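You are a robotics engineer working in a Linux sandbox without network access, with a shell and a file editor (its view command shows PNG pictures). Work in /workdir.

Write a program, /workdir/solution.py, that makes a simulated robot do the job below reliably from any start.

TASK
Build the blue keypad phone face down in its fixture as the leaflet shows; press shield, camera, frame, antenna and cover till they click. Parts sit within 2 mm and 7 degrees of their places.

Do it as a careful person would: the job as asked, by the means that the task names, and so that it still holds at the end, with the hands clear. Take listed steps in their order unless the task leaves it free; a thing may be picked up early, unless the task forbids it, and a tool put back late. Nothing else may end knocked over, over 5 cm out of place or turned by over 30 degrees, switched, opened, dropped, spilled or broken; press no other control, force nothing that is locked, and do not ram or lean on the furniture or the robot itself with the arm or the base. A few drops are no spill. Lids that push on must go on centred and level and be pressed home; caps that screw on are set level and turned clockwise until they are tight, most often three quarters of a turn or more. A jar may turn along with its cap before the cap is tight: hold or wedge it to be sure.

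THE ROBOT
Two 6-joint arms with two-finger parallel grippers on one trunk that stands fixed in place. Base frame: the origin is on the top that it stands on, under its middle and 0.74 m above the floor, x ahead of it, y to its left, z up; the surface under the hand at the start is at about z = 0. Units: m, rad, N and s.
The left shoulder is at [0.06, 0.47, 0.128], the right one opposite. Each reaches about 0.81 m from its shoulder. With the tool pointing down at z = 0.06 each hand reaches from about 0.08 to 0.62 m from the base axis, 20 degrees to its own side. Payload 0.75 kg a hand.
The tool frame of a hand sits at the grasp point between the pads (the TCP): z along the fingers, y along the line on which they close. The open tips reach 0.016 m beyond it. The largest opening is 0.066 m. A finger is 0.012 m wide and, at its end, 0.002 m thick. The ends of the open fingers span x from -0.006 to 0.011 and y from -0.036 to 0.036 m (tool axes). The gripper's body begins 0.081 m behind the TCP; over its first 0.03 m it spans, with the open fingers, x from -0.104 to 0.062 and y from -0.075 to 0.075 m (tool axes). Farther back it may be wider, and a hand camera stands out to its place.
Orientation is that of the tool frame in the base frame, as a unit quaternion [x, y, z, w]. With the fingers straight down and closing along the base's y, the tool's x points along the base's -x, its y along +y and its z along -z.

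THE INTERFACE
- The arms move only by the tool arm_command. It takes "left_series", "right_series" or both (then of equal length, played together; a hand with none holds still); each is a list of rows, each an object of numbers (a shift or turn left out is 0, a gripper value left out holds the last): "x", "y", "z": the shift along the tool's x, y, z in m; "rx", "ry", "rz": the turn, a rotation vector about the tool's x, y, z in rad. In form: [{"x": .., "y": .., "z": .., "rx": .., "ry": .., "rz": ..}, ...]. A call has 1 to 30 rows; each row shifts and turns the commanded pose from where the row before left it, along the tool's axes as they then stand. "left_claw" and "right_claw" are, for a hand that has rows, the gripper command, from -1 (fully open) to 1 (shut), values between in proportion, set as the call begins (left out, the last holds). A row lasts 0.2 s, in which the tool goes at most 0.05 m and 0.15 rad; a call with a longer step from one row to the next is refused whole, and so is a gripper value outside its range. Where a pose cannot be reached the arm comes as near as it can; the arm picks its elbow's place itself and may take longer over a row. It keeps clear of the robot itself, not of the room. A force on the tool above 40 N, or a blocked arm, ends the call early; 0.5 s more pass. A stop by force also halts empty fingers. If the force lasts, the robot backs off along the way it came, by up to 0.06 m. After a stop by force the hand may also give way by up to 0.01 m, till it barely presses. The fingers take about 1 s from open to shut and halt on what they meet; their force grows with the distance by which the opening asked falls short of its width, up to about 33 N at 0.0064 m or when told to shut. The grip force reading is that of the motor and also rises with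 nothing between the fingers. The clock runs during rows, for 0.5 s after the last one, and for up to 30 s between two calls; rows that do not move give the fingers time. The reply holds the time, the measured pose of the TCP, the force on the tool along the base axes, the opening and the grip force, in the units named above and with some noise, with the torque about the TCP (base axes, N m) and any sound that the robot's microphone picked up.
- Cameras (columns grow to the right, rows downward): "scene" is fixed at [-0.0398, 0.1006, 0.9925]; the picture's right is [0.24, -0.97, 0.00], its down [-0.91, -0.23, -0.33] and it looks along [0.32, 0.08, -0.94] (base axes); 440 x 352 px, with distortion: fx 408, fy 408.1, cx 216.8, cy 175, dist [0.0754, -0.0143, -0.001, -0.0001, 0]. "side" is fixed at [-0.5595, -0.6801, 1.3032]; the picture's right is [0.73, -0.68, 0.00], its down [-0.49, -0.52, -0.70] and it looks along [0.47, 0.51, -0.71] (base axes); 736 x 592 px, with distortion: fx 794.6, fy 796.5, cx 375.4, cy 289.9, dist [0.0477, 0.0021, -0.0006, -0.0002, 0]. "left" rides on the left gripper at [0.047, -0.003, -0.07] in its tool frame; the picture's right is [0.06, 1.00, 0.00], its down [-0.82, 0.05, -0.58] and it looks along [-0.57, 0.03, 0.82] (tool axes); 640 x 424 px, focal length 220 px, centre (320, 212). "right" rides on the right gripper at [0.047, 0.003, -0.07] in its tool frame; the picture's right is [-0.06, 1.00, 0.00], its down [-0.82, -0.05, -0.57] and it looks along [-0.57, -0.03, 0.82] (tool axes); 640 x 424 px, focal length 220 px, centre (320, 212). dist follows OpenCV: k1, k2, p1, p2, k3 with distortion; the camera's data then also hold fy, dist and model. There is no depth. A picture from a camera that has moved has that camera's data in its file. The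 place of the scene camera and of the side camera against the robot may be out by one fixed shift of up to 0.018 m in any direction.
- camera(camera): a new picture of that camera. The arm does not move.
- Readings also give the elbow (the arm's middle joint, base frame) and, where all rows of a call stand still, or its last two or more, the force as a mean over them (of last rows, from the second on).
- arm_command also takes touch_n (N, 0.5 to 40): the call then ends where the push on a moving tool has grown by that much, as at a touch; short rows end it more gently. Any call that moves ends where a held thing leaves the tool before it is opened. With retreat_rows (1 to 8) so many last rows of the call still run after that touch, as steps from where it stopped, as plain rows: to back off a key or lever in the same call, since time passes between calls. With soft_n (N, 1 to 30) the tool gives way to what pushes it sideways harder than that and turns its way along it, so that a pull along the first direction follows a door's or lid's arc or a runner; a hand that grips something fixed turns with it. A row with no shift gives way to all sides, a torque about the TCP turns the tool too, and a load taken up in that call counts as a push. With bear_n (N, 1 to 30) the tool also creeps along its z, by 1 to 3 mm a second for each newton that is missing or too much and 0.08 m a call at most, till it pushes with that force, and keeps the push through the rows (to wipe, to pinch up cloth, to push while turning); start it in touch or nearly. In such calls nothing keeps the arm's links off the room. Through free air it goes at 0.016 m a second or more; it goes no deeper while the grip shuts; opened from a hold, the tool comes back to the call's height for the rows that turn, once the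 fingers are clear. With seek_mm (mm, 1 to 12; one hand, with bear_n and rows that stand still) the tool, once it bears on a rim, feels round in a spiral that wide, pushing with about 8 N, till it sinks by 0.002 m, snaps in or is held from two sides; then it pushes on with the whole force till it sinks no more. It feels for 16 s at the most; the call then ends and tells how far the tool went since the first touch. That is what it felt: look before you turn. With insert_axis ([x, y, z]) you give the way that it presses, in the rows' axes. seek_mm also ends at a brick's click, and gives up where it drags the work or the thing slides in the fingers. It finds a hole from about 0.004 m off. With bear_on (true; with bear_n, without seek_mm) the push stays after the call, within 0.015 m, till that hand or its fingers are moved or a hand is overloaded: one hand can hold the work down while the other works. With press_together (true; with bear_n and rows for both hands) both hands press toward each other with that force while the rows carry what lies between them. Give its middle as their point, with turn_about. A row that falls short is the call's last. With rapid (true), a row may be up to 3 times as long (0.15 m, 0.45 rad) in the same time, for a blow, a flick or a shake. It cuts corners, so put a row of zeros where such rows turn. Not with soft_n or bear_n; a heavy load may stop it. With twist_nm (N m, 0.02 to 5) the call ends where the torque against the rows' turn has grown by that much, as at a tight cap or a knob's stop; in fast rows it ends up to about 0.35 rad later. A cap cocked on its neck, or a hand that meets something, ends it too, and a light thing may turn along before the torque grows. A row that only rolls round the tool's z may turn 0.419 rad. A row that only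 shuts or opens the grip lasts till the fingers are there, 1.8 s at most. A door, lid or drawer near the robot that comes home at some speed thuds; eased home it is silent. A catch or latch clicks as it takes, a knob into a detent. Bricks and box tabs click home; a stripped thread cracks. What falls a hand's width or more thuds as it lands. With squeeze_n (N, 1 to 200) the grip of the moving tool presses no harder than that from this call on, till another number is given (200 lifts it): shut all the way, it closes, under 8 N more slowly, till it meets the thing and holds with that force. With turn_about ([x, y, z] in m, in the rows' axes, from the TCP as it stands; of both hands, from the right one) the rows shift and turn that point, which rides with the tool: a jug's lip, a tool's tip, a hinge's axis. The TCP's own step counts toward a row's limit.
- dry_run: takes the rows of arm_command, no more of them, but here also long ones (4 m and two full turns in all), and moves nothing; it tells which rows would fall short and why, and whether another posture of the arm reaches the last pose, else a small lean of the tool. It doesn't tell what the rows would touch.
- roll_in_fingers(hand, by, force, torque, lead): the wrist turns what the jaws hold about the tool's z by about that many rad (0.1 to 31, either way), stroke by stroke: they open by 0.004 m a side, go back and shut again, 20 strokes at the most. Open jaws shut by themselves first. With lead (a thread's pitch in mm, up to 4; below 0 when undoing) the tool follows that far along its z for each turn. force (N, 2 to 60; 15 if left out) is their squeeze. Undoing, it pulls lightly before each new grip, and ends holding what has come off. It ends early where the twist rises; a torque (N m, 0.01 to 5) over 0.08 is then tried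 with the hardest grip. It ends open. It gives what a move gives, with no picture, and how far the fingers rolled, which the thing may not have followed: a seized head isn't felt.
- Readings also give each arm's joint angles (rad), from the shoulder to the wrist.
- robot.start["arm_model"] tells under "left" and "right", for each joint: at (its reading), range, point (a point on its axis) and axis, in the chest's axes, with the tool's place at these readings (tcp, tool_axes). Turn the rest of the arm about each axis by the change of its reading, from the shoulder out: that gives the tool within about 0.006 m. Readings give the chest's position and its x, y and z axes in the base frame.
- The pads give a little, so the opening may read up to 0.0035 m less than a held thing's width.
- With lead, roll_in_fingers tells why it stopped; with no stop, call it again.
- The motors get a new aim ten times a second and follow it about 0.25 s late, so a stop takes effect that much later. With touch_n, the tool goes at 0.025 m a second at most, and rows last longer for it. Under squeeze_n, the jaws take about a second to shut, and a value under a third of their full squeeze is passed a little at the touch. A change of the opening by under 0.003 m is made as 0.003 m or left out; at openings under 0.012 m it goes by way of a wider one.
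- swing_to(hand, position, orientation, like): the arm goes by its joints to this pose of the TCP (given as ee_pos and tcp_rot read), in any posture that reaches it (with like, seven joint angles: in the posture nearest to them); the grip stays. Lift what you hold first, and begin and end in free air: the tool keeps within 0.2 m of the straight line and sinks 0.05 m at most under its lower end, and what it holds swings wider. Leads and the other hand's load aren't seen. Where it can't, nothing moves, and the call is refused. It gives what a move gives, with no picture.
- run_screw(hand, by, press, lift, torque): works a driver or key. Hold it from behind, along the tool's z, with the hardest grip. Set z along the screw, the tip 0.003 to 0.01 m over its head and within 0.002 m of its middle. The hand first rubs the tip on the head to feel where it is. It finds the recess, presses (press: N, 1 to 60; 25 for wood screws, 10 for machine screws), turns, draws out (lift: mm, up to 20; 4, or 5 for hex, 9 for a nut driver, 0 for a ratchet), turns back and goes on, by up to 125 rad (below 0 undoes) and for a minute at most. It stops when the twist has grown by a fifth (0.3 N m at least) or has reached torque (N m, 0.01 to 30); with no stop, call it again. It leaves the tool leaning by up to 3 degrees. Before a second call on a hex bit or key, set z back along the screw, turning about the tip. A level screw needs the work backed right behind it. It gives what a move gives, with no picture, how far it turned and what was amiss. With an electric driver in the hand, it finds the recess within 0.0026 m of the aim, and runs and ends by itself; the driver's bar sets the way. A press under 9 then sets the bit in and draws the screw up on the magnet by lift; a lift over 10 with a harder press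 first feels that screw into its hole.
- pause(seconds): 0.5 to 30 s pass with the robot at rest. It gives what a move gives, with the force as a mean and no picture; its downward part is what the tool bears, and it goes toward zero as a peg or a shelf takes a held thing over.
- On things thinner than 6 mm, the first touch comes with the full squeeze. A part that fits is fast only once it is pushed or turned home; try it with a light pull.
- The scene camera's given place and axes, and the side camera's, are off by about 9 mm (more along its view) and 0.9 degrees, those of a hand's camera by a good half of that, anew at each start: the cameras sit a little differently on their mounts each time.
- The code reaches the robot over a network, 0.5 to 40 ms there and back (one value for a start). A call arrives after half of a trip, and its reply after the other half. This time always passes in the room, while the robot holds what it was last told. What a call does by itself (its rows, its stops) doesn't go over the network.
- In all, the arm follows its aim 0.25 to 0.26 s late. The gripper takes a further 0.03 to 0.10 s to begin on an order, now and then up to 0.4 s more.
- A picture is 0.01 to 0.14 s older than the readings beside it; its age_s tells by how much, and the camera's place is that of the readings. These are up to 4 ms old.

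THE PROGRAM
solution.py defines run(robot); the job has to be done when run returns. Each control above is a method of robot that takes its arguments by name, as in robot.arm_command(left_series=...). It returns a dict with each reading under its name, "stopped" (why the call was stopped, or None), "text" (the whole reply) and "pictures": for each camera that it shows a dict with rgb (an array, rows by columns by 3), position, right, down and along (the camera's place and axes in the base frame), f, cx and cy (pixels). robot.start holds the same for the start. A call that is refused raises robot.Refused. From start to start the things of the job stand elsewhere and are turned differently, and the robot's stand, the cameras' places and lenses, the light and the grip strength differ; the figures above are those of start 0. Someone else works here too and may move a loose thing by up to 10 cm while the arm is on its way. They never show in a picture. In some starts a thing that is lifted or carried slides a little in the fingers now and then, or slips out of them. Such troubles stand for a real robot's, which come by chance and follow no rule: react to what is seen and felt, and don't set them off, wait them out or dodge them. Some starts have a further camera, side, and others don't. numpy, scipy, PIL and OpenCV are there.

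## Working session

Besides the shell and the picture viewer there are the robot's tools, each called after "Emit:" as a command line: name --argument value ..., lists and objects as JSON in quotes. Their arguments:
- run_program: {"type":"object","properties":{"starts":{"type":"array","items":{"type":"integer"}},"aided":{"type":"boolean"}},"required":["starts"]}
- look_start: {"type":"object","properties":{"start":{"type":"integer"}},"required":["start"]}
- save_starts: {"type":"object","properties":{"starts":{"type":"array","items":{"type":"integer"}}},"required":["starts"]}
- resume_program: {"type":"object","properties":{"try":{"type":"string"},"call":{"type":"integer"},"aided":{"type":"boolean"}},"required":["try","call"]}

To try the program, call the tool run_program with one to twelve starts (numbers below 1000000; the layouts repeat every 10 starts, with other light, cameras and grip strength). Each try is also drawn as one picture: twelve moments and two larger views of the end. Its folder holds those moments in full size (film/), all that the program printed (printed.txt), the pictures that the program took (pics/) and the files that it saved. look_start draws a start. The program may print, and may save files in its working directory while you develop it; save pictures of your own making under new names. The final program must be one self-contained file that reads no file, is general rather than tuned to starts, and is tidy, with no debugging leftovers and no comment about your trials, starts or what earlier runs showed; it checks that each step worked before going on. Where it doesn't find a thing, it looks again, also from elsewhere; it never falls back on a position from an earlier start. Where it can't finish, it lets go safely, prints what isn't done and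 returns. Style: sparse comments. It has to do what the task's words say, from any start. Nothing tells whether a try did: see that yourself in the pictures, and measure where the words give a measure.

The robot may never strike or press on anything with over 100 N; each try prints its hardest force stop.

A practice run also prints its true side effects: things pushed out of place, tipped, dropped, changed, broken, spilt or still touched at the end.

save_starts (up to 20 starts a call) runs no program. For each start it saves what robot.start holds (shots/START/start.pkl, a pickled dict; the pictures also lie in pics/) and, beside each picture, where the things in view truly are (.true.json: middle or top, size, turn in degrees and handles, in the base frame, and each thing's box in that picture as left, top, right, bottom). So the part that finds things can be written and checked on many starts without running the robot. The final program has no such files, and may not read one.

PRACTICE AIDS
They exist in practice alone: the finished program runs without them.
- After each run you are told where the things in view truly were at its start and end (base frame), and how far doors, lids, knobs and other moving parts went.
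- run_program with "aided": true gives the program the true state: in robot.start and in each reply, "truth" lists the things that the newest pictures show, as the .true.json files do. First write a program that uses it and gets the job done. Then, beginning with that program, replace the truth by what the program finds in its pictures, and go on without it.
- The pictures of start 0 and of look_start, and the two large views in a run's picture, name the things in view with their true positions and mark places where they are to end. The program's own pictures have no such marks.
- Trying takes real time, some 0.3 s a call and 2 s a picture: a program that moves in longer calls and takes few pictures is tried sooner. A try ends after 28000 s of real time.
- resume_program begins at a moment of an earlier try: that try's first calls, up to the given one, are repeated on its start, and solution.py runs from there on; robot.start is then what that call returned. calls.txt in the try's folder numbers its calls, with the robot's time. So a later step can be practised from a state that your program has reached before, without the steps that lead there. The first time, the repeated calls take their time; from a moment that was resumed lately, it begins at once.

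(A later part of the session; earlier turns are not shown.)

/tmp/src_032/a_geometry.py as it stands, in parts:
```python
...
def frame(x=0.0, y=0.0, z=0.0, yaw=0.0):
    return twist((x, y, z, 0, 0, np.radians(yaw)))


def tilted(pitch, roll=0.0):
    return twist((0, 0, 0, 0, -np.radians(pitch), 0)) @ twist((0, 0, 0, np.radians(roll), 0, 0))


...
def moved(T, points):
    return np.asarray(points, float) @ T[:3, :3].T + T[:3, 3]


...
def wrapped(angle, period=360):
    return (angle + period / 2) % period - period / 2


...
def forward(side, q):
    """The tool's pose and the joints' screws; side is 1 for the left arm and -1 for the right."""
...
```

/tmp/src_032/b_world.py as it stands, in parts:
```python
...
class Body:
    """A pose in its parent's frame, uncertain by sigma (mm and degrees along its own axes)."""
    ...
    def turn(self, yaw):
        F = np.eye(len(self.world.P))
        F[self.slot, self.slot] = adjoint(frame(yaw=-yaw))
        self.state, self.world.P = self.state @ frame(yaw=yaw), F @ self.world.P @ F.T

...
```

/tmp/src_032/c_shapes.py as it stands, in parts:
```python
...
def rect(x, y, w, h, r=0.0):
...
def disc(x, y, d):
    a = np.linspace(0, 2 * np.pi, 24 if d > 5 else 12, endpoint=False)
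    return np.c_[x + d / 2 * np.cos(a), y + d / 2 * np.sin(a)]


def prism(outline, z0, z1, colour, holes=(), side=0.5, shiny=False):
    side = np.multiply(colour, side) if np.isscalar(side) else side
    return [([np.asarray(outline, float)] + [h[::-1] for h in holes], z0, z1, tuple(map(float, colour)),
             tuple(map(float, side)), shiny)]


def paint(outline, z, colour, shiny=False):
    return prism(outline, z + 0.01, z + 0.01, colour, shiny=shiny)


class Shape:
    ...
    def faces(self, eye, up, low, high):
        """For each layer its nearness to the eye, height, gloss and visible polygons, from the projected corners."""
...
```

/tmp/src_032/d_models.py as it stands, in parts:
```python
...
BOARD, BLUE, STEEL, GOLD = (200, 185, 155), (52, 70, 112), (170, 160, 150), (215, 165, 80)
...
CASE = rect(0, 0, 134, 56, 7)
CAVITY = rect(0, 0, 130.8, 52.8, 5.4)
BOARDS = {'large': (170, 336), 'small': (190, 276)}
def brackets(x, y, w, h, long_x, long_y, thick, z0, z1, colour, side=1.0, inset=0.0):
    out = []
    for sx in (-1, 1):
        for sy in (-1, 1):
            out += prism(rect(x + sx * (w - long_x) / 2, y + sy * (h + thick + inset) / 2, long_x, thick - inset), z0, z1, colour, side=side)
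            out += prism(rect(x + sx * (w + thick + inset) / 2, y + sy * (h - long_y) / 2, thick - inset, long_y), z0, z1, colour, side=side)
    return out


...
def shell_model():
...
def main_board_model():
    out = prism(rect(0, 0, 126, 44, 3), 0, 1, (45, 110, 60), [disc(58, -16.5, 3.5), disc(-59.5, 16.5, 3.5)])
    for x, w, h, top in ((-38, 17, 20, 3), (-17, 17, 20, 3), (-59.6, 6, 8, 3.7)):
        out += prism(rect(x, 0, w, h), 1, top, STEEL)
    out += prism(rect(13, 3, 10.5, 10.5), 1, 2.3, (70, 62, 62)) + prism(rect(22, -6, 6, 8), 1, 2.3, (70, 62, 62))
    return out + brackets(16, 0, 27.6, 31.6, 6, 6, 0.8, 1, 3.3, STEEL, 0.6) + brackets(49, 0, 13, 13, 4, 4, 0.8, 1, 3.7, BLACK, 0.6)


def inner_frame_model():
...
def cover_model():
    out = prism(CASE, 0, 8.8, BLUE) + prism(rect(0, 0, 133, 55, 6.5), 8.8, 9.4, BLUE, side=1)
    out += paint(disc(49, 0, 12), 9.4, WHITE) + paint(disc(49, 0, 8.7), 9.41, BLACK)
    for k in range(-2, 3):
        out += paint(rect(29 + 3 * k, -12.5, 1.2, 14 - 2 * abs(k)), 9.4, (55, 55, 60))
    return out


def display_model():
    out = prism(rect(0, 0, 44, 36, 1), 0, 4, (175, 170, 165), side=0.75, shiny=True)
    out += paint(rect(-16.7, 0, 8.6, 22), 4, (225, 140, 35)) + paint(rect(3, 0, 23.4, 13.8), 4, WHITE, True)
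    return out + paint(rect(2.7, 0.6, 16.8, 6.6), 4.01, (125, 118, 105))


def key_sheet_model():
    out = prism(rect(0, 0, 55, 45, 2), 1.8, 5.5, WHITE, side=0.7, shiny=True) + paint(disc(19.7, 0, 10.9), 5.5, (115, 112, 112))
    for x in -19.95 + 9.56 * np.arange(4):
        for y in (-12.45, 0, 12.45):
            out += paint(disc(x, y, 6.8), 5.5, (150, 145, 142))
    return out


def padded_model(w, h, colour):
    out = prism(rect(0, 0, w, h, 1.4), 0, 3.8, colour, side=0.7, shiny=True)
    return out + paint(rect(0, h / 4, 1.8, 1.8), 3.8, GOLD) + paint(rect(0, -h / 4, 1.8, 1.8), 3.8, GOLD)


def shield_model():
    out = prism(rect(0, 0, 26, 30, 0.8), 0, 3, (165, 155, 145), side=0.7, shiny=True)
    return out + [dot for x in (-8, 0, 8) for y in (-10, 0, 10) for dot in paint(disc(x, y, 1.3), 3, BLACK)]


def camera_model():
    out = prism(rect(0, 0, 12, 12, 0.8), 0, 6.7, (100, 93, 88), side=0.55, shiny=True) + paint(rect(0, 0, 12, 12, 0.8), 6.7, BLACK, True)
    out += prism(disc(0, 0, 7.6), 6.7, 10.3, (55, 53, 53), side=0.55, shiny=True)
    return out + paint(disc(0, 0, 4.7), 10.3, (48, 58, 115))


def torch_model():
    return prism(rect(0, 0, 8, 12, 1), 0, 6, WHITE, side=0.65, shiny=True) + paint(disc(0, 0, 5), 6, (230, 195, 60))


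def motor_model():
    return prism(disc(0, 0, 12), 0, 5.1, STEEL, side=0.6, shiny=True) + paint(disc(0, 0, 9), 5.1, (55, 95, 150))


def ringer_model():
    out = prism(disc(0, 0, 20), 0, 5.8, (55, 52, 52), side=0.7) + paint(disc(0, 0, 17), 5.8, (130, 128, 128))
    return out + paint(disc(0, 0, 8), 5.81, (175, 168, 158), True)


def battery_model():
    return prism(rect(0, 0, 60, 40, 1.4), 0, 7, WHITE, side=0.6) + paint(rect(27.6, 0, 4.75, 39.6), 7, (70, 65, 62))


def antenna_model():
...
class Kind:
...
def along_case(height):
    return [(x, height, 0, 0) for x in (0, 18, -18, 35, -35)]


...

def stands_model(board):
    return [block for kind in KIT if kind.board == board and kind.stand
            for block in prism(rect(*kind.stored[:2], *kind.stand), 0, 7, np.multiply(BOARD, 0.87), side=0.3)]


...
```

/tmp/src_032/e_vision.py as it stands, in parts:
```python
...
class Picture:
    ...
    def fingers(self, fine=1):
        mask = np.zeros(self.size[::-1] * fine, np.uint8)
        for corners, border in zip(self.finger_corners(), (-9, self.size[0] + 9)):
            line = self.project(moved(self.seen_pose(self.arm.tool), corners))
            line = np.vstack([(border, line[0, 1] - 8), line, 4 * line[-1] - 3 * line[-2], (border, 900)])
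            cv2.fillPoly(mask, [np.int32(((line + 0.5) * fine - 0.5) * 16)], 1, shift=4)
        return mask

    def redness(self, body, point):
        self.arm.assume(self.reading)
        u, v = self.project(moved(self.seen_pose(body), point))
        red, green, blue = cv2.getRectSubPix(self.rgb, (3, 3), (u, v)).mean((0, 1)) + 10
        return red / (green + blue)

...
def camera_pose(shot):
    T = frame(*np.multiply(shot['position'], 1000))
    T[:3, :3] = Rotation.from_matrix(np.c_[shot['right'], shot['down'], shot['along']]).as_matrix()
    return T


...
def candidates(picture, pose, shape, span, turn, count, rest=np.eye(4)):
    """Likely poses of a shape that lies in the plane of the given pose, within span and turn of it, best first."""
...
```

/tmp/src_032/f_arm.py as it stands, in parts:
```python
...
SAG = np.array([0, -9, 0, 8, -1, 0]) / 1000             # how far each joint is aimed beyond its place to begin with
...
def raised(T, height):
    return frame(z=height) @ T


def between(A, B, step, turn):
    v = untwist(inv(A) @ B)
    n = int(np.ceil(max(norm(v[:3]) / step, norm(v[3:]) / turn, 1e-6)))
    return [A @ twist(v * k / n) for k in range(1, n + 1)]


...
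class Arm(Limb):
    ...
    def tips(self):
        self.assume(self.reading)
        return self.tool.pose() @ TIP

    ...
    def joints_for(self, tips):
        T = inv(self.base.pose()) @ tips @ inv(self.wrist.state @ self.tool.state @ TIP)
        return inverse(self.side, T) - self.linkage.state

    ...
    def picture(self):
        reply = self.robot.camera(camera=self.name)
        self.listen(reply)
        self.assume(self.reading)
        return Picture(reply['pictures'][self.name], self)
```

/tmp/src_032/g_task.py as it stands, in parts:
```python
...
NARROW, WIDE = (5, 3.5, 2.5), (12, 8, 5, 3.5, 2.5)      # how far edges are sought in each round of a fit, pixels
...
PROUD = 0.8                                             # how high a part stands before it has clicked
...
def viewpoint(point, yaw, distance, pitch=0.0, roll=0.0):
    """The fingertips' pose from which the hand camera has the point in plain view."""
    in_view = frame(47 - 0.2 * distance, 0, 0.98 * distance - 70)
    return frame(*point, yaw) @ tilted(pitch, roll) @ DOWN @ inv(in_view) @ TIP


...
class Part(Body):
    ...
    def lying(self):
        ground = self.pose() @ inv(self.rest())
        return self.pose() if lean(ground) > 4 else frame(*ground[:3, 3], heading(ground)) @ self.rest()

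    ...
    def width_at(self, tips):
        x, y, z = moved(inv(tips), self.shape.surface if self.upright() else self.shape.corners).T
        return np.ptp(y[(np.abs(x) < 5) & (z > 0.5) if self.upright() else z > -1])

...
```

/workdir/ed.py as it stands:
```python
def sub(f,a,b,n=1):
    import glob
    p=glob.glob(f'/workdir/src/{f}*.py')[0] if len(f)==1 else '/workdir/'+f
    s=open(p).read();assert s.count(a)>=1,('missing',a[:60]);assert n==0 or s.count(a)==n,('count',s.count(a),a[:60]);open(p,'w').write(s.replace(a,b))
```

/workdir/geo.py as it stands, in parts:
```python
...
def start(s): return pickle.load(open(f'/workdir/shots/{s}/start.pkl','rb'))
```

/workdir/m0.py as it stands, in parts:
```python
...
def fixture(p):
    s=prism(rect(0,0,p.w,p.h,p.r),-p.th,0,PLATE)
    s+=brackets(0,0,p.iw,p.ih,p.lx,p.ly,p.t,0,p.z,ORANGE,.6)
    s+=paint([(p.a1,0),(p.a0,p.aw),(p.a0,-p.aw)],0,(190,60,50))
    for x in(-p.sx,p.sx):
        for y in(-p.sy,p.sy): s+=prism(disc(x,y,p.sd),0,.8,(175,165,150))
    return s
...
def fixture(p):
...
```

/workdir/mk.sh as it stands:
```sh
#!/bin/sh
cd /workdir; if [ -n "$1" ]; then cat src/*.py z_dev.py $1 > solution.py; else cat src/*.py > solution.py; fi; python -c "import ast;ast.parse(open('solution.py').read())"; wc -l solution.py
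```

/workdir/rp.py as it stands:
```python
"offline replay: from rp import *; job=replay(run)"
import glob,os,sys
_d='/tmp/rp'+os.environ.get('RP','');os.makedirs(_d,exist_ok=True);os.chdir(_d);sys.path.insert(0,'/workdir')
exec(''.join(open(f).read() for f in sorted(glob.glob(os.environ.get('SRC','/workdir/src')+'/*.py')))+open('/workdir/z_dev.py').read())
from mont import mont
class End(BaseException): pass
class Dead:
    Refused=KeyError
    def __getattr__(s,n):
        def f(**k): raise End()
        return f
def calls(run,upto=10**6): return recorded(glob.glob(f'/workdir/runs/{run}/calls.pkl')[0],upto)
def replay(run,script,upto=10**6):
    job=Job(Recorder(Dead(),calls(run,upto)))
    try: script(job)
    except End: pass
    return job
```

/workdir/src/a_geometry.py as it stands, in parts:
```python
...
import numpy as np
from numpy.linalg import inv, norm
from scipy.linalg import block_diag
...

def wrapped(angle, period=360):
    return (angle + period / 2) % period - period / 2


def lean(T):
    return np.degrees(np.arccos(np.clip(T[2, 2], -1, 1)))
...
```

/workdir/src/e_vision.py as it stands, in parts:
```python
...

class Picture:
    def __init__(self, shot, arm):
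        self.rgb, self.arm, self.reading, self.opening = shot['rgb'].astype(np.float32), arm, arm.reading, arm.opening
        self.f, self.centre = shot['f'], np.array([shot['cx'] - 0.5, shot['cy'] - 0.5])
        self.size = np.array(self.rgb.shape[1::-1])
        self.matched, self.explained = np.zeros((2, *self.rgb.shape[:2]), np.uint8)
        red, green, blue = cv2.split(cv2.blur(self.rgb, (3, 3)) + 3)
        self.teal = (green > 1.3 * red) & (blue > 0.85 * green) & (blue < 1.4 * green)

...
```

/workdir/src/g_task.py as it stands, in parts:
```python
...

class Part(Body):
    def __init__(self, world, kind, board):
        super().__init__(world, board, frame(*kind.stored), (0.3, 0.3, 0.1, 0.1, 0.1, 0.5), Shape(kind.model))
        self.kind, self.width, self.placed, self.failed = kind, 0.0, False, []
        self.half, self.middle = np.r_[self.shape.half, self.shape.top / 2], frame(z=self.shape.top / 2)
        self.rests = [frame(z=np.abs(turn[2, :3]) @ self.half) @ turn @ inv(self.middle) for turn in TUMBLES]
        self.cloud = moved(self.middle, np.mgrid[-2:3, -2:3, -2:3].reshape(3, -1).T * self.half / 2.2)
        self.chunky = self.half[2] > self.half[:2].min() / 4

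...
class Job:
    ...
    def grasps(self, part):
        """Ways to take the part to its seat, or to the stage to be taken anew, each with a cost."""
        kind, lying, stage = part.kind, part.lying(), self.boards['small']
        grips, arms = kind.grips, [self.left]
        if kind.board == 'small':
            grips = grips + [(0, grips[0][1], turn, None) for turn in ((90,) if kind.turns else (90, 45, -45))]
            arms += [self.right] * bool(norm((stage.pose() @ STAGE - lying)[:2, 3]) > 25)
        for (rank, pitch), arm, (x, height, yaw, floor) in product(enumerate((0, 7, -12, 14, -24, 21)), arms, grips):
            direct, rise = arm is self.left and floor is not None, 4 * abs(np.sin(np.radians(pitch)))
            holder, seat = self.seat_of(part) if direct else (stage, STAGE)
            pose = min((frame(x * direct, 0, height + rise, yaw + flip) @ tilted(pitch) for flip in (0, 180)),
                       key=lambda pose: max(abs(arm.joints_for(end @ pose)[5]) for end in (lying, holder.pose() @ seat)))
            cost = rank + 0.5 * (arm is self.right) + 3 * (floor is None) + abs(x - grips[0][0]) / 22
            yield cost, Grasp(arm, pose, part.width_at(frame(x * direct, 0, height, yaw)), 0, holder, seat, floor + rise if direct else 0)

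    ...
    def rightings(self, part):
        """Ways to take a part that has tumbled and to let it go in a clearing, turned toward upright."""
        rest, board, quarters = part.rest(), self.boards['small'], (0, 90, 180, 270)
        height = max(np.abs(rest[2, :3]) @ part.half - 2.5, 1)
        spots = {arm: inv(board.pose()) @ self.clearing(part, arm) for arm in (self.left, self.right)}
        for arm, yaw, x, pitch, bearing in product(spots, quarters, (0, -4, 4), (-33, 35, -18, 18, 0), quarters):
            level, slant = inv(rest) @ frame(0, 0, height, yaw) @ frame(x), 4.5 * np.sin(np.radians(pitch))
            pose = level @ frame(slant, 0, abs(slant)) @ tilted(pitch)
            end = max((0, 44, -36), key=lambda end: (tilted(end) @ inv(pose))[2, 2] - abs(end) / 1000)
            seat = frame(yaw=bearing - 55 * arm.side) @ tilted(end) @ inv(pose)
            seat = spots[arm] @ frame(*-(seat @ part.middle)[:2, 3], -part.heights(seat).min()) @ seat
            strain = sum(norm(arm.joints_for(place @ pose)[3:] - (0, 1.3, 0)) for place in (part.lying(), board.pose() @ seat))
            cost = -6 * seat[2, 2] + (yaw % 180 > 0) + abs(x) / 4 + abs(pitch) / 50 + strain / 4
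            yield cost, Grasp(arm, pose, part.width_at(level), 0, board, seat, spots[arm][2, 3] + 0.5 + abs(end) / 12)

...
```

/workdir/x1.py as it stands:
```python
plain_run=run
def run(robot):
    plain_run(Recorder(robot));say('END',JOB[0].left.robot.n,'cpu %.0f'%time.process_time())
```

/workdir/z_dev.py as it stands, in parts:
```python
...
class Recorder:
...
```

View /workdir/runs/032_start41/film.png

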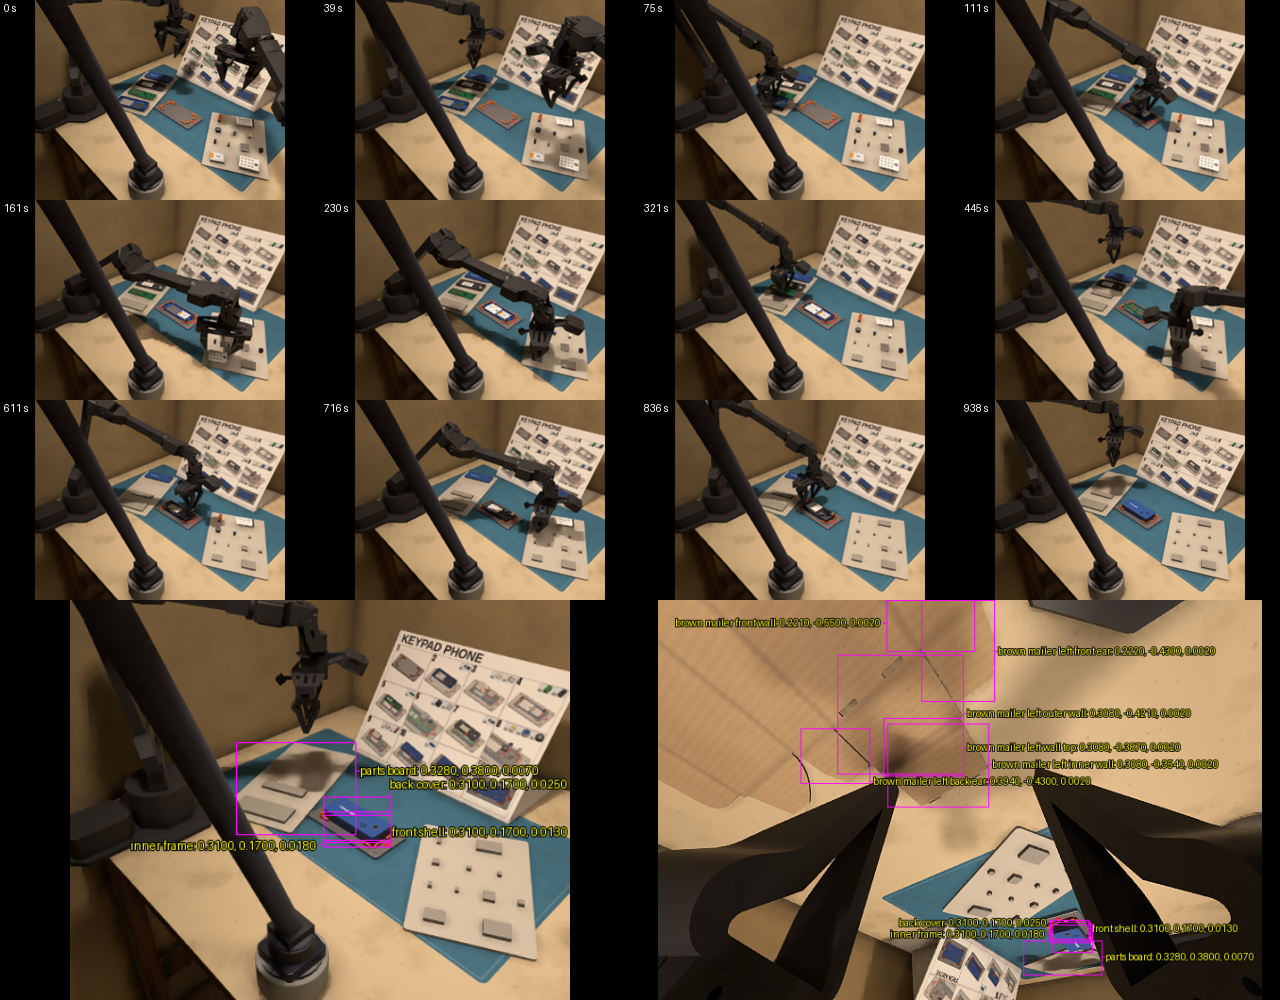

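```bash
cd /workdir; cat src/*.py > /tmp/all.py; python - <<'EOF'
import ast,re,collections
s=open('/tmp/all.py').read();t=ast.parse(s)
names=set()
for n in ast.walk(t):
    if isinstance(n,(ast.FunctionDef,ast.ClassDef)): names.add(n.name)
    elif isinstance(n,ast.Name) and isinstance(n.ctx,ast.Store): names.add(n.id)
    elif isinstance(n,ast.Attribute) and isinstance(n.ctx,ast.Store): names.add(n.attr)
    elif isinstance(n,ast.alias): names.add((n.asname or n.name).split('.')[-1])
    elif isinstance(n,ast.arg): names.add(n.arg)
print('once:',[n for n in sorted(names) if len(re.findall(r'\b'+n+r'\b',s))==1])
for f in ast.walk(t):
    if isinstance(f,ast.FunctionDef):
        st={n.id for n in ast.walk(f) if isinstance(n,ast.Name) and isinstance(n.ctx,ast.Store)}|{a.arg for a in f.args.args}
        ld={n.id for n in ast.walk(f) if isinstance(n,ast.Name) and isinstance(n.ctx,ast.Load)}
        u=st-ld-{'_','self'}
        if u: print(f.name,'unused',u)
L=s.splitlines();print(len(L),collections.Counter(min(len(l)//5*5,150) for l in L if len(l)>120))
EOF
grep -n '.\{126,\}' src/*.py | cut -c1-200
```

```text
once: ['run', 'wrapped']
1502 Counter({120: 15, 125: 14, 130: 7, 135: 4, 140: 2, 145: 1})
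src/d_models.py:15:            out += prism(rect(x + sx * (w - long_x) / 2, y + sy * (h + thick + inset) / 2, long_x, thick - inset), z0, z1, colour, side=side)
src/d_models.py:16:            out += prism(rect(x + sx * (w + thick + inset) / 2, y + sy * (h - long_y) / 2, thick - inset, long_y), z0, z1, colour, side=side)
src/d_models.py:21:    out = prism(rect(0, 0, 182, 90.8, 6), -6, 0, PLATE, shiny=True) + paint([(89.9, 0), (77, 11), (77, -11)], 0, (190, 60, 50))
src/d_models.py:47:    return out + brackets(16, 0, 27.6, 31.6, 6, 6, 0.8, 1, 3.3, STEEL, 0.6) + brackets(49, 0, 13, 13, 4, 4, 0.8, 1, 3.7, BLACK, 0.6)
src/d_models.py:79:    out = prism(rect(0, 0, 55, 45, 2), 1.8, 5.5, WHITE, side=0.7, shiny=True) + paint(disc(19.7, 0, 10.9), 5.5, (115, 112, 112))
src/d_models.py:97:    out = prism(rect(0, 0, 12, 12, 0.8), 0, 6.7, (100, 93, 88), side=0.55, shiny=True) + paint(rect(0, 0, 12, 12, 0.8), 6.7, BLACK, True)
src/d_models.py:156:    Kind('display', display_model(), 'small', (-52, -102, 7, 3), (31.7, 23.5), 'front shell', (30, 0, 1.5), [(0, 1.2, 0, 1.8)]),
src/d_models.py:174:    Kind('ringer', ringer_model(), 'small', (-62, 26, 7, 0), (12.8, 12.8), 'inner frame', (29, -12.5, 6.8), [(0, 2.6, 0, 9.4)], 0),
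src/d_models.py:176:    Kind('antenna', antenna_model(), 'small', (-62, 96, 7, -3), (9, 31), 'inner frame', (-56.5, 0, 6.8), [(0, 2.5, 0, 9.1)], 2,
src/e_vision.py:146:        for a, b, shares in ((1, 0, (0.03, 0.8, 30)), (1, 2, (0.5, 0.5, 1)), (2, 3, (0.15, 0.85, 5)), (3, 4, (0.05, 0.8, 30))):
src/e_vision.py:174:            slack += [np.eye(3) * 0.07 ** 2 + np.outer(back[:3, 3], back[:3, 3]) * share ** 2, np.diag(np.square([2, 2, 1])) * share ** 2]
src/e_vision.py:245:    shown, explained = (cv2.remap(mask, grid, None, cv2.INTER_NEAREST) for mask in (1 - picture.fingers(), picture.explained))
src/e_vision.py:253:        both, expected, present = (cv2.matchTemplate(*pair, cv2.TM_CCORR) for pair in ((seen, model), (shown, weight), (energy, inside)))
src/e_vision.py:274:        self.camera = Body(world, self.tool, inv(self.reading) @ camera_pose(start['pictures'][name]), (4, 4, 4, 0.6, 0.6, 0.6))
src/f_arm.py:73:        out, near = (forward(self.side, self.joints_for(frame(*away * step / norm(away)) @ tips) + SAG)[0] for step in (55, -margin))
src/f_arm.py:174:        """Comes down onto goal() in steps that correct the aim, with a look from low above it; False if the tips are blocked."""
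src/g_task.py:156:        options = sorted((c for error in errors for c in candidates(picture, frame(*middle, level + error), shape, 190, 180, 2)),
src/g_task.py:183:        views = [(0, 210, 0, 0, 66), (45, 170, 12, 0, 66), (25, 140, -20, 18, 45), (-45, 150, -15, -5, 25), (-25, 135, 18, -18, 66)]
src/g_task.py:215:        points += [moved(self.boards[name].pose(), np.mgrid[-w:w, -h:h, :1].reshape(3, -1).T / 2) for name, (w, h) in BOARDS.items()]
src/g_task.py:313:            yield cost, Grasp(arm, pose, part.width_at(frame(x * direct, 0, height, yaw)), 0, holder, seat, floor + rise if direct else 0)
src/g_task.py:333:            strain = sum(norm(arm.joints_for(place @ pose)[3:] - (0, 1.3, 0)) for place in (part.lying(), board.pose() @ seat))
src/g_task.py:338:        """The cheapest grasp that an arm can reach with room for its fingers; one like a grasp that has failed costs more."""
src/g_task.py:342:            cost += sum(norm((tips - old)[:3, 3]) < 12 and norm((tips - old)[:3, 2]) < 0.1 and abs(tips[:3, 1] @ old[:3, 1]) > 0.9
src/g_task.py:348:                options.append((cost + 2 / spare + 4 * max(depth - 0.3, 0), replace(grasp, pose=frame(*lift * up) @ grasp.pose, opening=opening)))
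src/g_task.py:472:            if not other.kind.press and (np.abs(inv(part.pose()) @ other.pose())[:2, 3] > part.half[:2] + other.shape.radius).any():
```

```bash
cd /workdir; grep -n '.\{121,\}' src/*.py | awk 'length($0)<146' | grep -v '.\{149,\}' | cut -c1-200 | head -40
```

```text
src/b_world.py:20:        """Runs the trial on each option from the same knowledge, keeps the outcome that scores best and gives its score."""
src/d_models.py:32:    out = prism(CASE, 0, 1.5, np.multiply(BLUE, 0.7), [rect(-26, 0, 51, 41)], 0.7) + prism(CASE, 1.5, 7.1, BLUE, [CAVITY])
src/d_models.py:155:    Kind('front shell', shell_model(), 'large', (0, -126, 7, 2), (120, 48), 'fixture', (0, 0, 0), along_case(2.5), play=0.1),
src/d_models.py:166:    Kind('shield', shield_model(), 'small', (28, -34, 7, 4), (17.6, 19.6), 'main board', (16, 0, 1.1), [(0, 0.9, 0, 1)], 2,
src/d_models.py:170:    Kind('inner frame', inner_frame_model(), 'large', (0, 42, 0, 1), None, 'front shell', (0, 0, 6.3), along_case(2.8), 1,
src/d_models.py:175:    Kind('battery', battery_model(), 'small', (26, 96, 7, 3), (43, 27.5), 'inner frame', (-17, 0, 6.8), [(0, 2.2, 0, 6.8)]),
src/e_vision.py:45:        return ((points[:, 2] > 30) & (pixels > 0).all(1) & (pixels < self.size).all(1)).any() and points[:, 2].min() > 10
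src/e_vision.py:62:        jobs += [(level + near, bodies.index(body), *layer) for near, *layer in shape.faces(inv(T)[:3, 3], up, low, high)]
src/e_vision.py:102:    both, energy = (np.lib.stride_tricks.sliding_window_view(a, 2 * half + 1, axis=1) for a in (real, (real ** 2).sum(2)))
src/e_vision.py:120:    free = cv2.dilate(picture.fingers(), np.ones((7, 7), np.uint8))[corner[1]:corner[1] + h, corner[0]:corner[0] + w] == 0
src/e_vision.py:259:        if len(kept) < count and all(np.hypot(c[1] - k[1], c[2] - k[2]) > 5 / scale or abs(c[3] - k[3]) > 40 for k in kept):
src/f_arm.py:128:            line = between(forward(self.side, path[-1])[0], forward(self.side, end)[0], step, min(0.02 + step / 200, 0.11))
src/g_task.py:92:        return self.parts.get(part.kind.holder, self.fixture), raised(frame(*part.kind.seat), PROUD * bool(part.kind.press))
src/g_task.py:135:            tilts = sorted(product(range(-36, 40, 9), repeat=2), key=lambda tilt: np.hypot(tilt[0] - pitch, tilt[1] - roll))
src/g_task.py:136:            options = ((arm, viewpoint(point, turn - 70 * arm.side, distance, *tilt)) for tilt in tilts[:40] for arm in arms)
src/g_task.py:204:        if sum(picture.redness(fixture, (81, 0, 0)) - picture.redness(fixture, (-81, 0, 0)) for picture in pictures) < 0:
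src/g_task.py:311:                       key=lambda pose: max(abs(arm.joints_for(end @ pose)[5]) for end in (lying, holder.pose() @ seat)))
src/g_task.py:333:            strain = sum(norm(arm.joints_for(place @ pose)[3:] - (0, 1.3, 0)) for place in (part.lying(), board.pose() @ seat))
src/g_task.py:338:        """The cheapest grasp that an arm can reach with room for its fingers; one like a grasp that has failed costs more."""
src/g_task.py:364:        self.world.best(trial, [(0, 0.1, 0.1, 0.2, 0, NARROW), (2.8, 0.25, 1, 2, 0.25, NARROW), (0, 1.5, 1.5, 2.5, 1, WIDE)])
```

```bash
cd /workdir; cat > /tmp/e.py <<'EOF'
import sys,re; sys.path.insert(0,'/workdir')
from ed import sub
sub('a',"""def wrapped(angle, period=360):
    return (angle + period / 2) % period - period / 2


""","")
sub('b',"Runs the trial on each option from the same knowledge, keeps the outcome that scores best and gives its score.","Runs the trial on each option from the same knowledge, keeps the best outcome and gives its score.")
# models
sub('d',"""    out = []
    for sx in (-1, 1):
        for sy in (-1, 1):
            out += prism(rect(x + sx * (w - long_x) / 2, y + sy * (h + thick + inset) / 2, long_x, thick - inset), z0, z1, colour, side=side)
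            out += prism(rect(x + sx * (w + thick + inset) / 2, y + sy * (h - long_y) / 2, thick - inset, long_y), z0, z1, colour, side=side)
""","""    out = []
    for sx, sy in product((-0.5, 0.5), repeat=2):
        for outline in (rect(x + sx * (w - long_x), y + sy * (h + thick + inset), long_x, thick - inset),
                        rect(x + sx * (w + thick + inset), y + sy * (h - long_y), thick - inset, long_y)):
            out += prism(outline, z0, z1, colour, side=side)
""")
sub('d',"PLATE, shiny=True) + paint([(89.9","PLATE, shiny=True)\n    out += paint([(89.9")
sub('d',"0.7) + prism(CASE, 1.5, 7.1, BLUE, [CAVITY])\n    out += paint(rect(30","0.7)\n    out += prism(CASE, 1.5, 7.1, BLUE, [CAVITY]) + paint(rect(30")
sub('d',"    return out + brackets(16, 0, 27.6, 31.6, 6, 6, 0.8, 1, 3.3, STEEL, 0.6) + brackets(49","    out += brackets(16, 0, 27.6, 31.6, 6, 6, 0.8, 1, 3.3, STEEL, 0.6)\n    return out + brackets(49")
sub('d',"shiny=True) + paint(disc(19.7","shiny=True)\n    out += paint(disc(19.7")
sub('d',"shiny=True) + paint(rect(0, 0, 12, 12, 0.8), 6.7","shiny=True)\n    out += paint(rect(0, 0, 12, 12, 0.8), 6.7")
p='/workdir/src/d_models.py';s=open(p).read();a=s.index('KIT = [');b=s.index('def stands_model')
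s=s[:a]+'''KIT = [
    Kind('front shell', shell_model(), 'large', (0, -126, 7, 2), (120, 48),
         'fixture', (0, 0, 0), along_case(2.5), play=0.1),
    Kind('display', display_model(), 'small', (-52, -102, 7, 3), (31.7, 23.5),
         'front shell', (30, 0, 1.5), [(0, 1.2, 0, 1.8)]),
    Kind('key sheet', key_sheet_model(), 'small', (40, -102, 7, -3), (41, 30.5),
         'front shell', (-26, 0, -0.2), [(0, 2.6, 90, 3.7), (0, 3.2, 0, 7.6)]),
    Kind('microphone', padded_model(7, 12, (65, 135, 65)), 'small', (-22, -34, 7, 0), (5.9, 8.8),
         'front shell', (-59.8, 0, 1.5), [(2.2, 1.8, 0, 5.5)], turns=2),
    Kind('earpiece', padded_model(8, 16, (60, 57, 58)), 'small', (-66, -34, 7, 0), (6.7, 10.8),
         'front shell', (58.9, 0, 1.5), [(-2.2, 1.8, 0, 5.5)], turns=2),
    Kind('main board', main_board_model(), 'large', (0, -42, 7, -2), (100, 26.5),
         'front shell', (0, 0, 6), [(8.5, -1.2, 0, 7.2), (-17, 1.3, 0, 0)], play=0.6, centred=(49, 0, 0),
         hides=('display', 'key sheet', 'microphone', 'earpiece')),
    Kind('shield', shield_model(), 'small', (28, -34, 7, 4), (17.6, 19.6),
         'main board', (16, 0, 1.1), [(0, 0.9, 0, 1)], turns=2, press=[(0, 0)]),
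    Kind('camera', camera_model(), 'small', (76, -34, 7, 0), (10, 10),
         'main board', (49, 0, 1.1), [(0, 3, 0, 3.7)], turns=4, press=[(0, 0)]),
    Kind('inner frame', inner_frame_model(), 'large', (0, 42, 0, 1), None,
         'front shell', (0, 0, 6.3), along_case(2.8), press=[(0, 0), (-40, 0), (36, 2)],
         hides=('main board', 'shield')),
    Kind('torch', torch_model(), 'small', (44, 26, 7, 0), (7, 9),
         'inner frame', (58, 16, 6.8), [(0, 2.5, 0, 8.5)], turns=2),
    Kind('motor', motor_model(), 'small', (-6, 26, 7, 0), (8, 8),
         'inner frame', (29, 14, 6.8), [(0, 2.4, 0, 9.4)], turns=0),
    Kind('ringer', ringer_model(), 'small', (-62, 26, 7, 0), (12.8, 12.8),
         'inner frame', (29, -12.5, 6.8), [(0, 2.6, 0, 9.4)], turns=0),
    Kind('battery', battery_model(), 'small', (26, 96, 7, 3), (43, 27.5),
         'inner frame', (-17, 0, 6.8), [(0, 2.2, 0, 6.8)]),
    Kind('antenna', antenna_model(), 'small', (-62, 96, 7, -3), (9, 31),
         'inner frame', (-56.5, 0, 6.8), [(0, 2.5, 0, 9.1)], turns=2, press=[(0, 0)]),
    Kind('back cover', cover_model(), 'large', (0, 126, 0, -1), None,
         'inner frame', (0, 0, 7.2), along_case(3), press=[(0, 0), (-40, 0), (36, 0)],
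         hides=('torch', 'motor', 'ringer', 'battery', 'antenna')),
]


'''+s[b:]
open(p,'w').write(s)
# vision
sub('a',"from numpy.linalg import inv, norm","from numpy.lib.stride_tricks import sliding_window_view\nfrom numpy.linalg import inv, norm")
sub('e',"np.lib.stride_tricks.sliding_window_view","sliding_window_view")
sub('e',"""        return ((points[:, 2] > 30) & (pixels > 0).all(1) & (pixels < self.size).all(1)).any() and points[:, 2].min() > 10
""","""        inside = (points[:, 2] > 30) & (pixels > 0).all(1) & (pixels < self.size).all(1)
        return inside.any() and points[:, 2].min() > 10
""")
sub('e',"""        jobs += [(level + near, bodies.index(body), *layer) for near, *layer in shape.faces(inv(T)[:3, 3], up, low, high)]
""","""        faces = shape.faces(inv(T)[:3, 3], up, low, high)
        jobs += [(level + near, bodies.index(body), *layer) for near, *layer in faces]
""")
sub('e',"""    free = cv2.dilate(picture.fingers(), np.ones((7, 7), np.uint8))[corner[1]:corner[1] + h, corner[0]:corner[0] + w] == 0
""","""    free = cv2.dilate(picture.fingers(), square(7))[corner[1]:corner[1] + h, corner[0]:corner[0] + w] == 0
""")
sub('e',"""class Picture:""","""def square(size):
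    return np.ones((size, size), np.uint8)


class Picture:""")
for f in ('e_vision','g_task'):
    p=f'/workdir/src/{f}.py';s=open(p).read();s=re.sub(r'np\.ones\(\((\d), \1\), np\.uint8\)',r'square(\1)',s);open(p,'w').write(s)
sub('e',"(1, 2, (0.5, 0.5, 1)), (2, 3, (0.15","(1, 2, (0.5, 0.5, 1)),\n                             (2, 3, (0.15")
sub('e',"* share ** 2, np.diag(np.square([2, 2, 1]))","* share ** 2,\n                      np.diag(np.square([2, 2, 1]))")
sub('e',"cv2.INTER_NEAREST) for mask in","cv2.INTER_NEAREST)\n                        for mask in")
sub('e',"cv2.TM_CCORR) for pair in","cv2.TM_CCORR)\n                                   for pair in")
sub('e',"""        if len(kept) < count and all(np.hypot(c[1] - k[1], c[2] - k[2]) > 5 / scale or abs(c[3] - k[3]) > 40 for k in kept):
""","""        if len(kept) < count and all(np.hypot(c[1] - k[1], c[2] - k[2]) > 5 / scale or abs(c[3] - k[3]) > 40
                                     for k in kept):
""")
sub('e',"""        self.camera = Body(world, self.tool, inv(self.reading) @ camera_pose(start['pictures'][name]), (4, 4, 4, 0.6, 0.6, 0.6))
""","""        mount = inv(self.reading) @ camera_pose(start['pictures'][name])
        self.camera = Body(world, self.tool, mount, (4, 4, 4, 0.6, 0.6, 0.6))
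""")
# arm
sub('f',"+ SAG)[0] for step in (55, -margin))","+ SAG)[0]\n                     for step in (55, -margin))")
sub('f',"""            line = between(forward(self.side, path[-1])[0], forward(self.side, end)[0], step, min(0.02 + step / 200, 0.11))
            path += map(self.bowed, line)
""","""            A, B = (forward(self.side, q)[0] for q in (path[-1], end))
            path += map(self.bowed, between(A, B, step, min(0.02 + step / 200, 0.11)))
""")
sub('f',"Comes down onto goal() in steps that correct the aim, with a look from low above it; False if the tips are blocked.","Comes down onto goal(), correcting the aim and looking from low above it; False if the tips are blocked.")
# task
sub('g',"""        return self.parts.get(part.kind.holder, self.fixture), raised(frame(*part.kind.seat), PROUD * bool(part.kind.press))
""","""        kind = part.kind
        return self.parts.get(kind.holder, self.fixture), raised(frame(*kind.seat), PROUD * bool(kind.press))
""")
sub('g',"""            tilts = sorted(product(range(-36, 40, 9), repeat=2), key=lambda tilt: np.hypot(tilt[0] - pitch, tilt[1] - roll))
            options = ((arm, viewpoint(point, turn - 70 * arm.side, distance, *tilt)) for tilt in tilts[:40] for arm in arms)
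""","""            tilts = sorted(product(range(-36, 40, 9), repeat=2), key=lambda t: np.hypot(t[0] - pitch, t[1] - roll))
            options = ((arm, viewpoint(point, turn - 70 * arm.side, distance, *tilt))
                       for tilt, arm in product(tilts[:40], arms))
""")
sub('g',"""        options = sorted((c for error in errors for c in candidates(picture, frame(*middle, level + error), shape, 190, 180, 2)),
                         key=lambda c: -c[0])
""","""        options = [option for error in errors
                   for option in candidates(picture, frame(*middle, level + error), shape, 190, 180, 2)]
        options.sort(key=lambda option: -option[0])
""")
sub('g',"(25, 140, -20, 18, 45), (-45, 150","(25, 140, -20, 18, 45),\n                 (-45, 150")
sub('g',"""        if sum(picture.redness(fixture, (81, 0, 0)) - picture.redness(fixture, (-81, 0, 0)) for picture in pictures) < 0:
            fixture.turn(180)
""","""        top, bottom = (sum(picture.redness(fixture, (x, 0, 0)) for picture in pictures) for x in (81, -81))
        if top < bottom:                                # the red arrow marks the phone's top
            fixture.turn(180)
""")
sub('g',"""        points += [moved(self.boards[name].pose(), np.mgrid[-w:w, -h:h, :1].reshape(3, -1).T / 2) for name, (w, h) in BOARDS.items()]
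""","""        points += [moved(self.boards[name].pose(), np.mgrid[-w:w, -h:h, :1].reshape(3, -1).T / 2)
                   for name, (w, h) in BOARDS.items()]
""")
sub('g',"""            pose = min((frame(x * direct, 0, height + rise, yaw + flip) @ tilted(pitch) for flip in (0, 180)),
                       key=lambda pose: max(abs(arm.joints_for(end @ pose)[5]) for end in (lying, holder.pose() @ seat)))
""","""            level, ends = frame(x * direct, 0, height, yaw), (lying, holder.pose() @ seat)
            pose = min((level @ frame(z=rise, yaw=flip) @ tilted(pitch) for flip in (0, 180)),
                       key=lambda pose: max(abs(arm.joints_for(end @ pose)[5]) for end in ends))
""")
sub('g',"part.width_at(frame(x * direct, 0, height, yaw)), 0,","part.width_at(level), 0,")
sub('g',"""            strain = sum(norm(arm.joints_for(place @ pose)[3:] - (0, 1.3, 0)) for place in (part.lying(), board.pose() @ seat))
""","""            strain = sum(norm(arm.joints_for(place @ pose)[3:] - (0, 1.3, 0))
                         for place in (part.lying(), board.pose() @ seat))
""")
sub('g',"The cheapest grasp that an arm can reach with room for its fingers; one like a grasp that has failed costs more.","The cheapest grasp in reach with room for the fingers; those like one that has failed cost more.")
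sub('g',"""            cost += sum(norm((tips - old)[:3, 3]) < 12 and norm((tips - old)[:3, 2]) < 0.1 and abs(tips[:3, 1] @ old[:3, 1]) > 0.9
                        for old in part.failed) ** 2 * 0.6
""","""            cost += 0.6 * sum(similar(tips, old) for old in part.failed) ** 2
""")
sub('g',"""class Part(Body):""","""def similar(A, B):
    return norm((A - B)[:3, 3]) < 12 and norm((A - B)[:3, 2]) < 0.1 and abs(A[:3, 1] @ B[:3, 1]) > 0.9


class Part(Body):""")
sub('g',"""                options.append((cost + 2 / spare + 4 * max(depth - 0.3, 0), replace(grasp, pose=frame(*lift * up) @ grasp.pose, opening=opening)))
""","""                fitted = replace(grasp, pose=frame(*lift * up) @ grasp.pose, opening=opening)
                options.append((cost + 2 / spare + 4 * max(depth - 0.3, 0), fitted))
""")
sub('g',"(2.8, 0.25, 1, 2, 0.25, NARROW), (0, 1.5","(2.8, 0.25, 1, 2, 0.25, NARROW),\n                                (0, 1.5")
sub('g',"""            if not other.kind.press and (np.abs(inv(part.pose()) @ other.pose())[:2, 3] > part.half[:2] + other.shape.radius).any():
""","""            beside = np.abs(inv(part.pose()) @ other.pose())[:2, 3] > part.half[:2] + other.shape.radius
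            if beside.any() and not other.kind.press:
""")
EOF
python /tmp/e.py; grep -n '.\{121,\}' src/*.py | cut -c1-200
cat > t86.py <<'EOF'
"replay a whole run and compare the rows sent"
from rp import *
run=sys.argv[1]
rec=calls(run);start=next(rec);worst=[0,0]
class Check:
    Refused=KeyError
    def __init__(s): s.start=start;s.n=0
    def __getattr__(s,name):
        def f(**k):
            n,k0,r=next(rec);s.n+=1
            if n!=name or set(k)!=set(k0): print('DIFF',s.n,n,name);raise End()
            for key in k:
                if key.endswith('series'):
                    if len(k[key])!=len(k0[key]): print('LEN',s.n,len(k[key]),len(k0[key]));continue
                    d=max([abs(a.get(c,0)-b.get(c,0)) for a,b in zip(k[key],k0[key]) for c in 'xyz'])
                    if d>worst[0]: worst[:]=d,s.n
            return r
        return f
c=Check()
try: plain_run(Recorder(c))
except End: pass
print(c.n,worst)
EOF
time python -W ignore t86.py 032_start48 | tail
```

```text
Traceback (most recent call last):
  File "/workdir/t86.py", line 20, in <module>
    try: plain_run(Recorder(c))
         ^^^^^^^^^
NameError: name 'plain_run' is not defined

real	0m0.433s
user	0m0.510s
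sys	0m0.057s
```

```bash
cd /workdir; sed -i 's/^run=sys.argv\[1\]/plain_run=run;run=sys.argv[1]/' t86.py; time python -W ignore t86.py 032_start48 | tail
```

```text
the inner frame is not where it was: looking for it
LEN 422 4 3
The phone is built.
729 [0.004519713309533784, 578]
real	1m53.298s
user	3m25.191s
sys	0m0.929s
```

```bash
cd /workdir; ./mk.sh x1.py
```

```text
1651 solution.py
```

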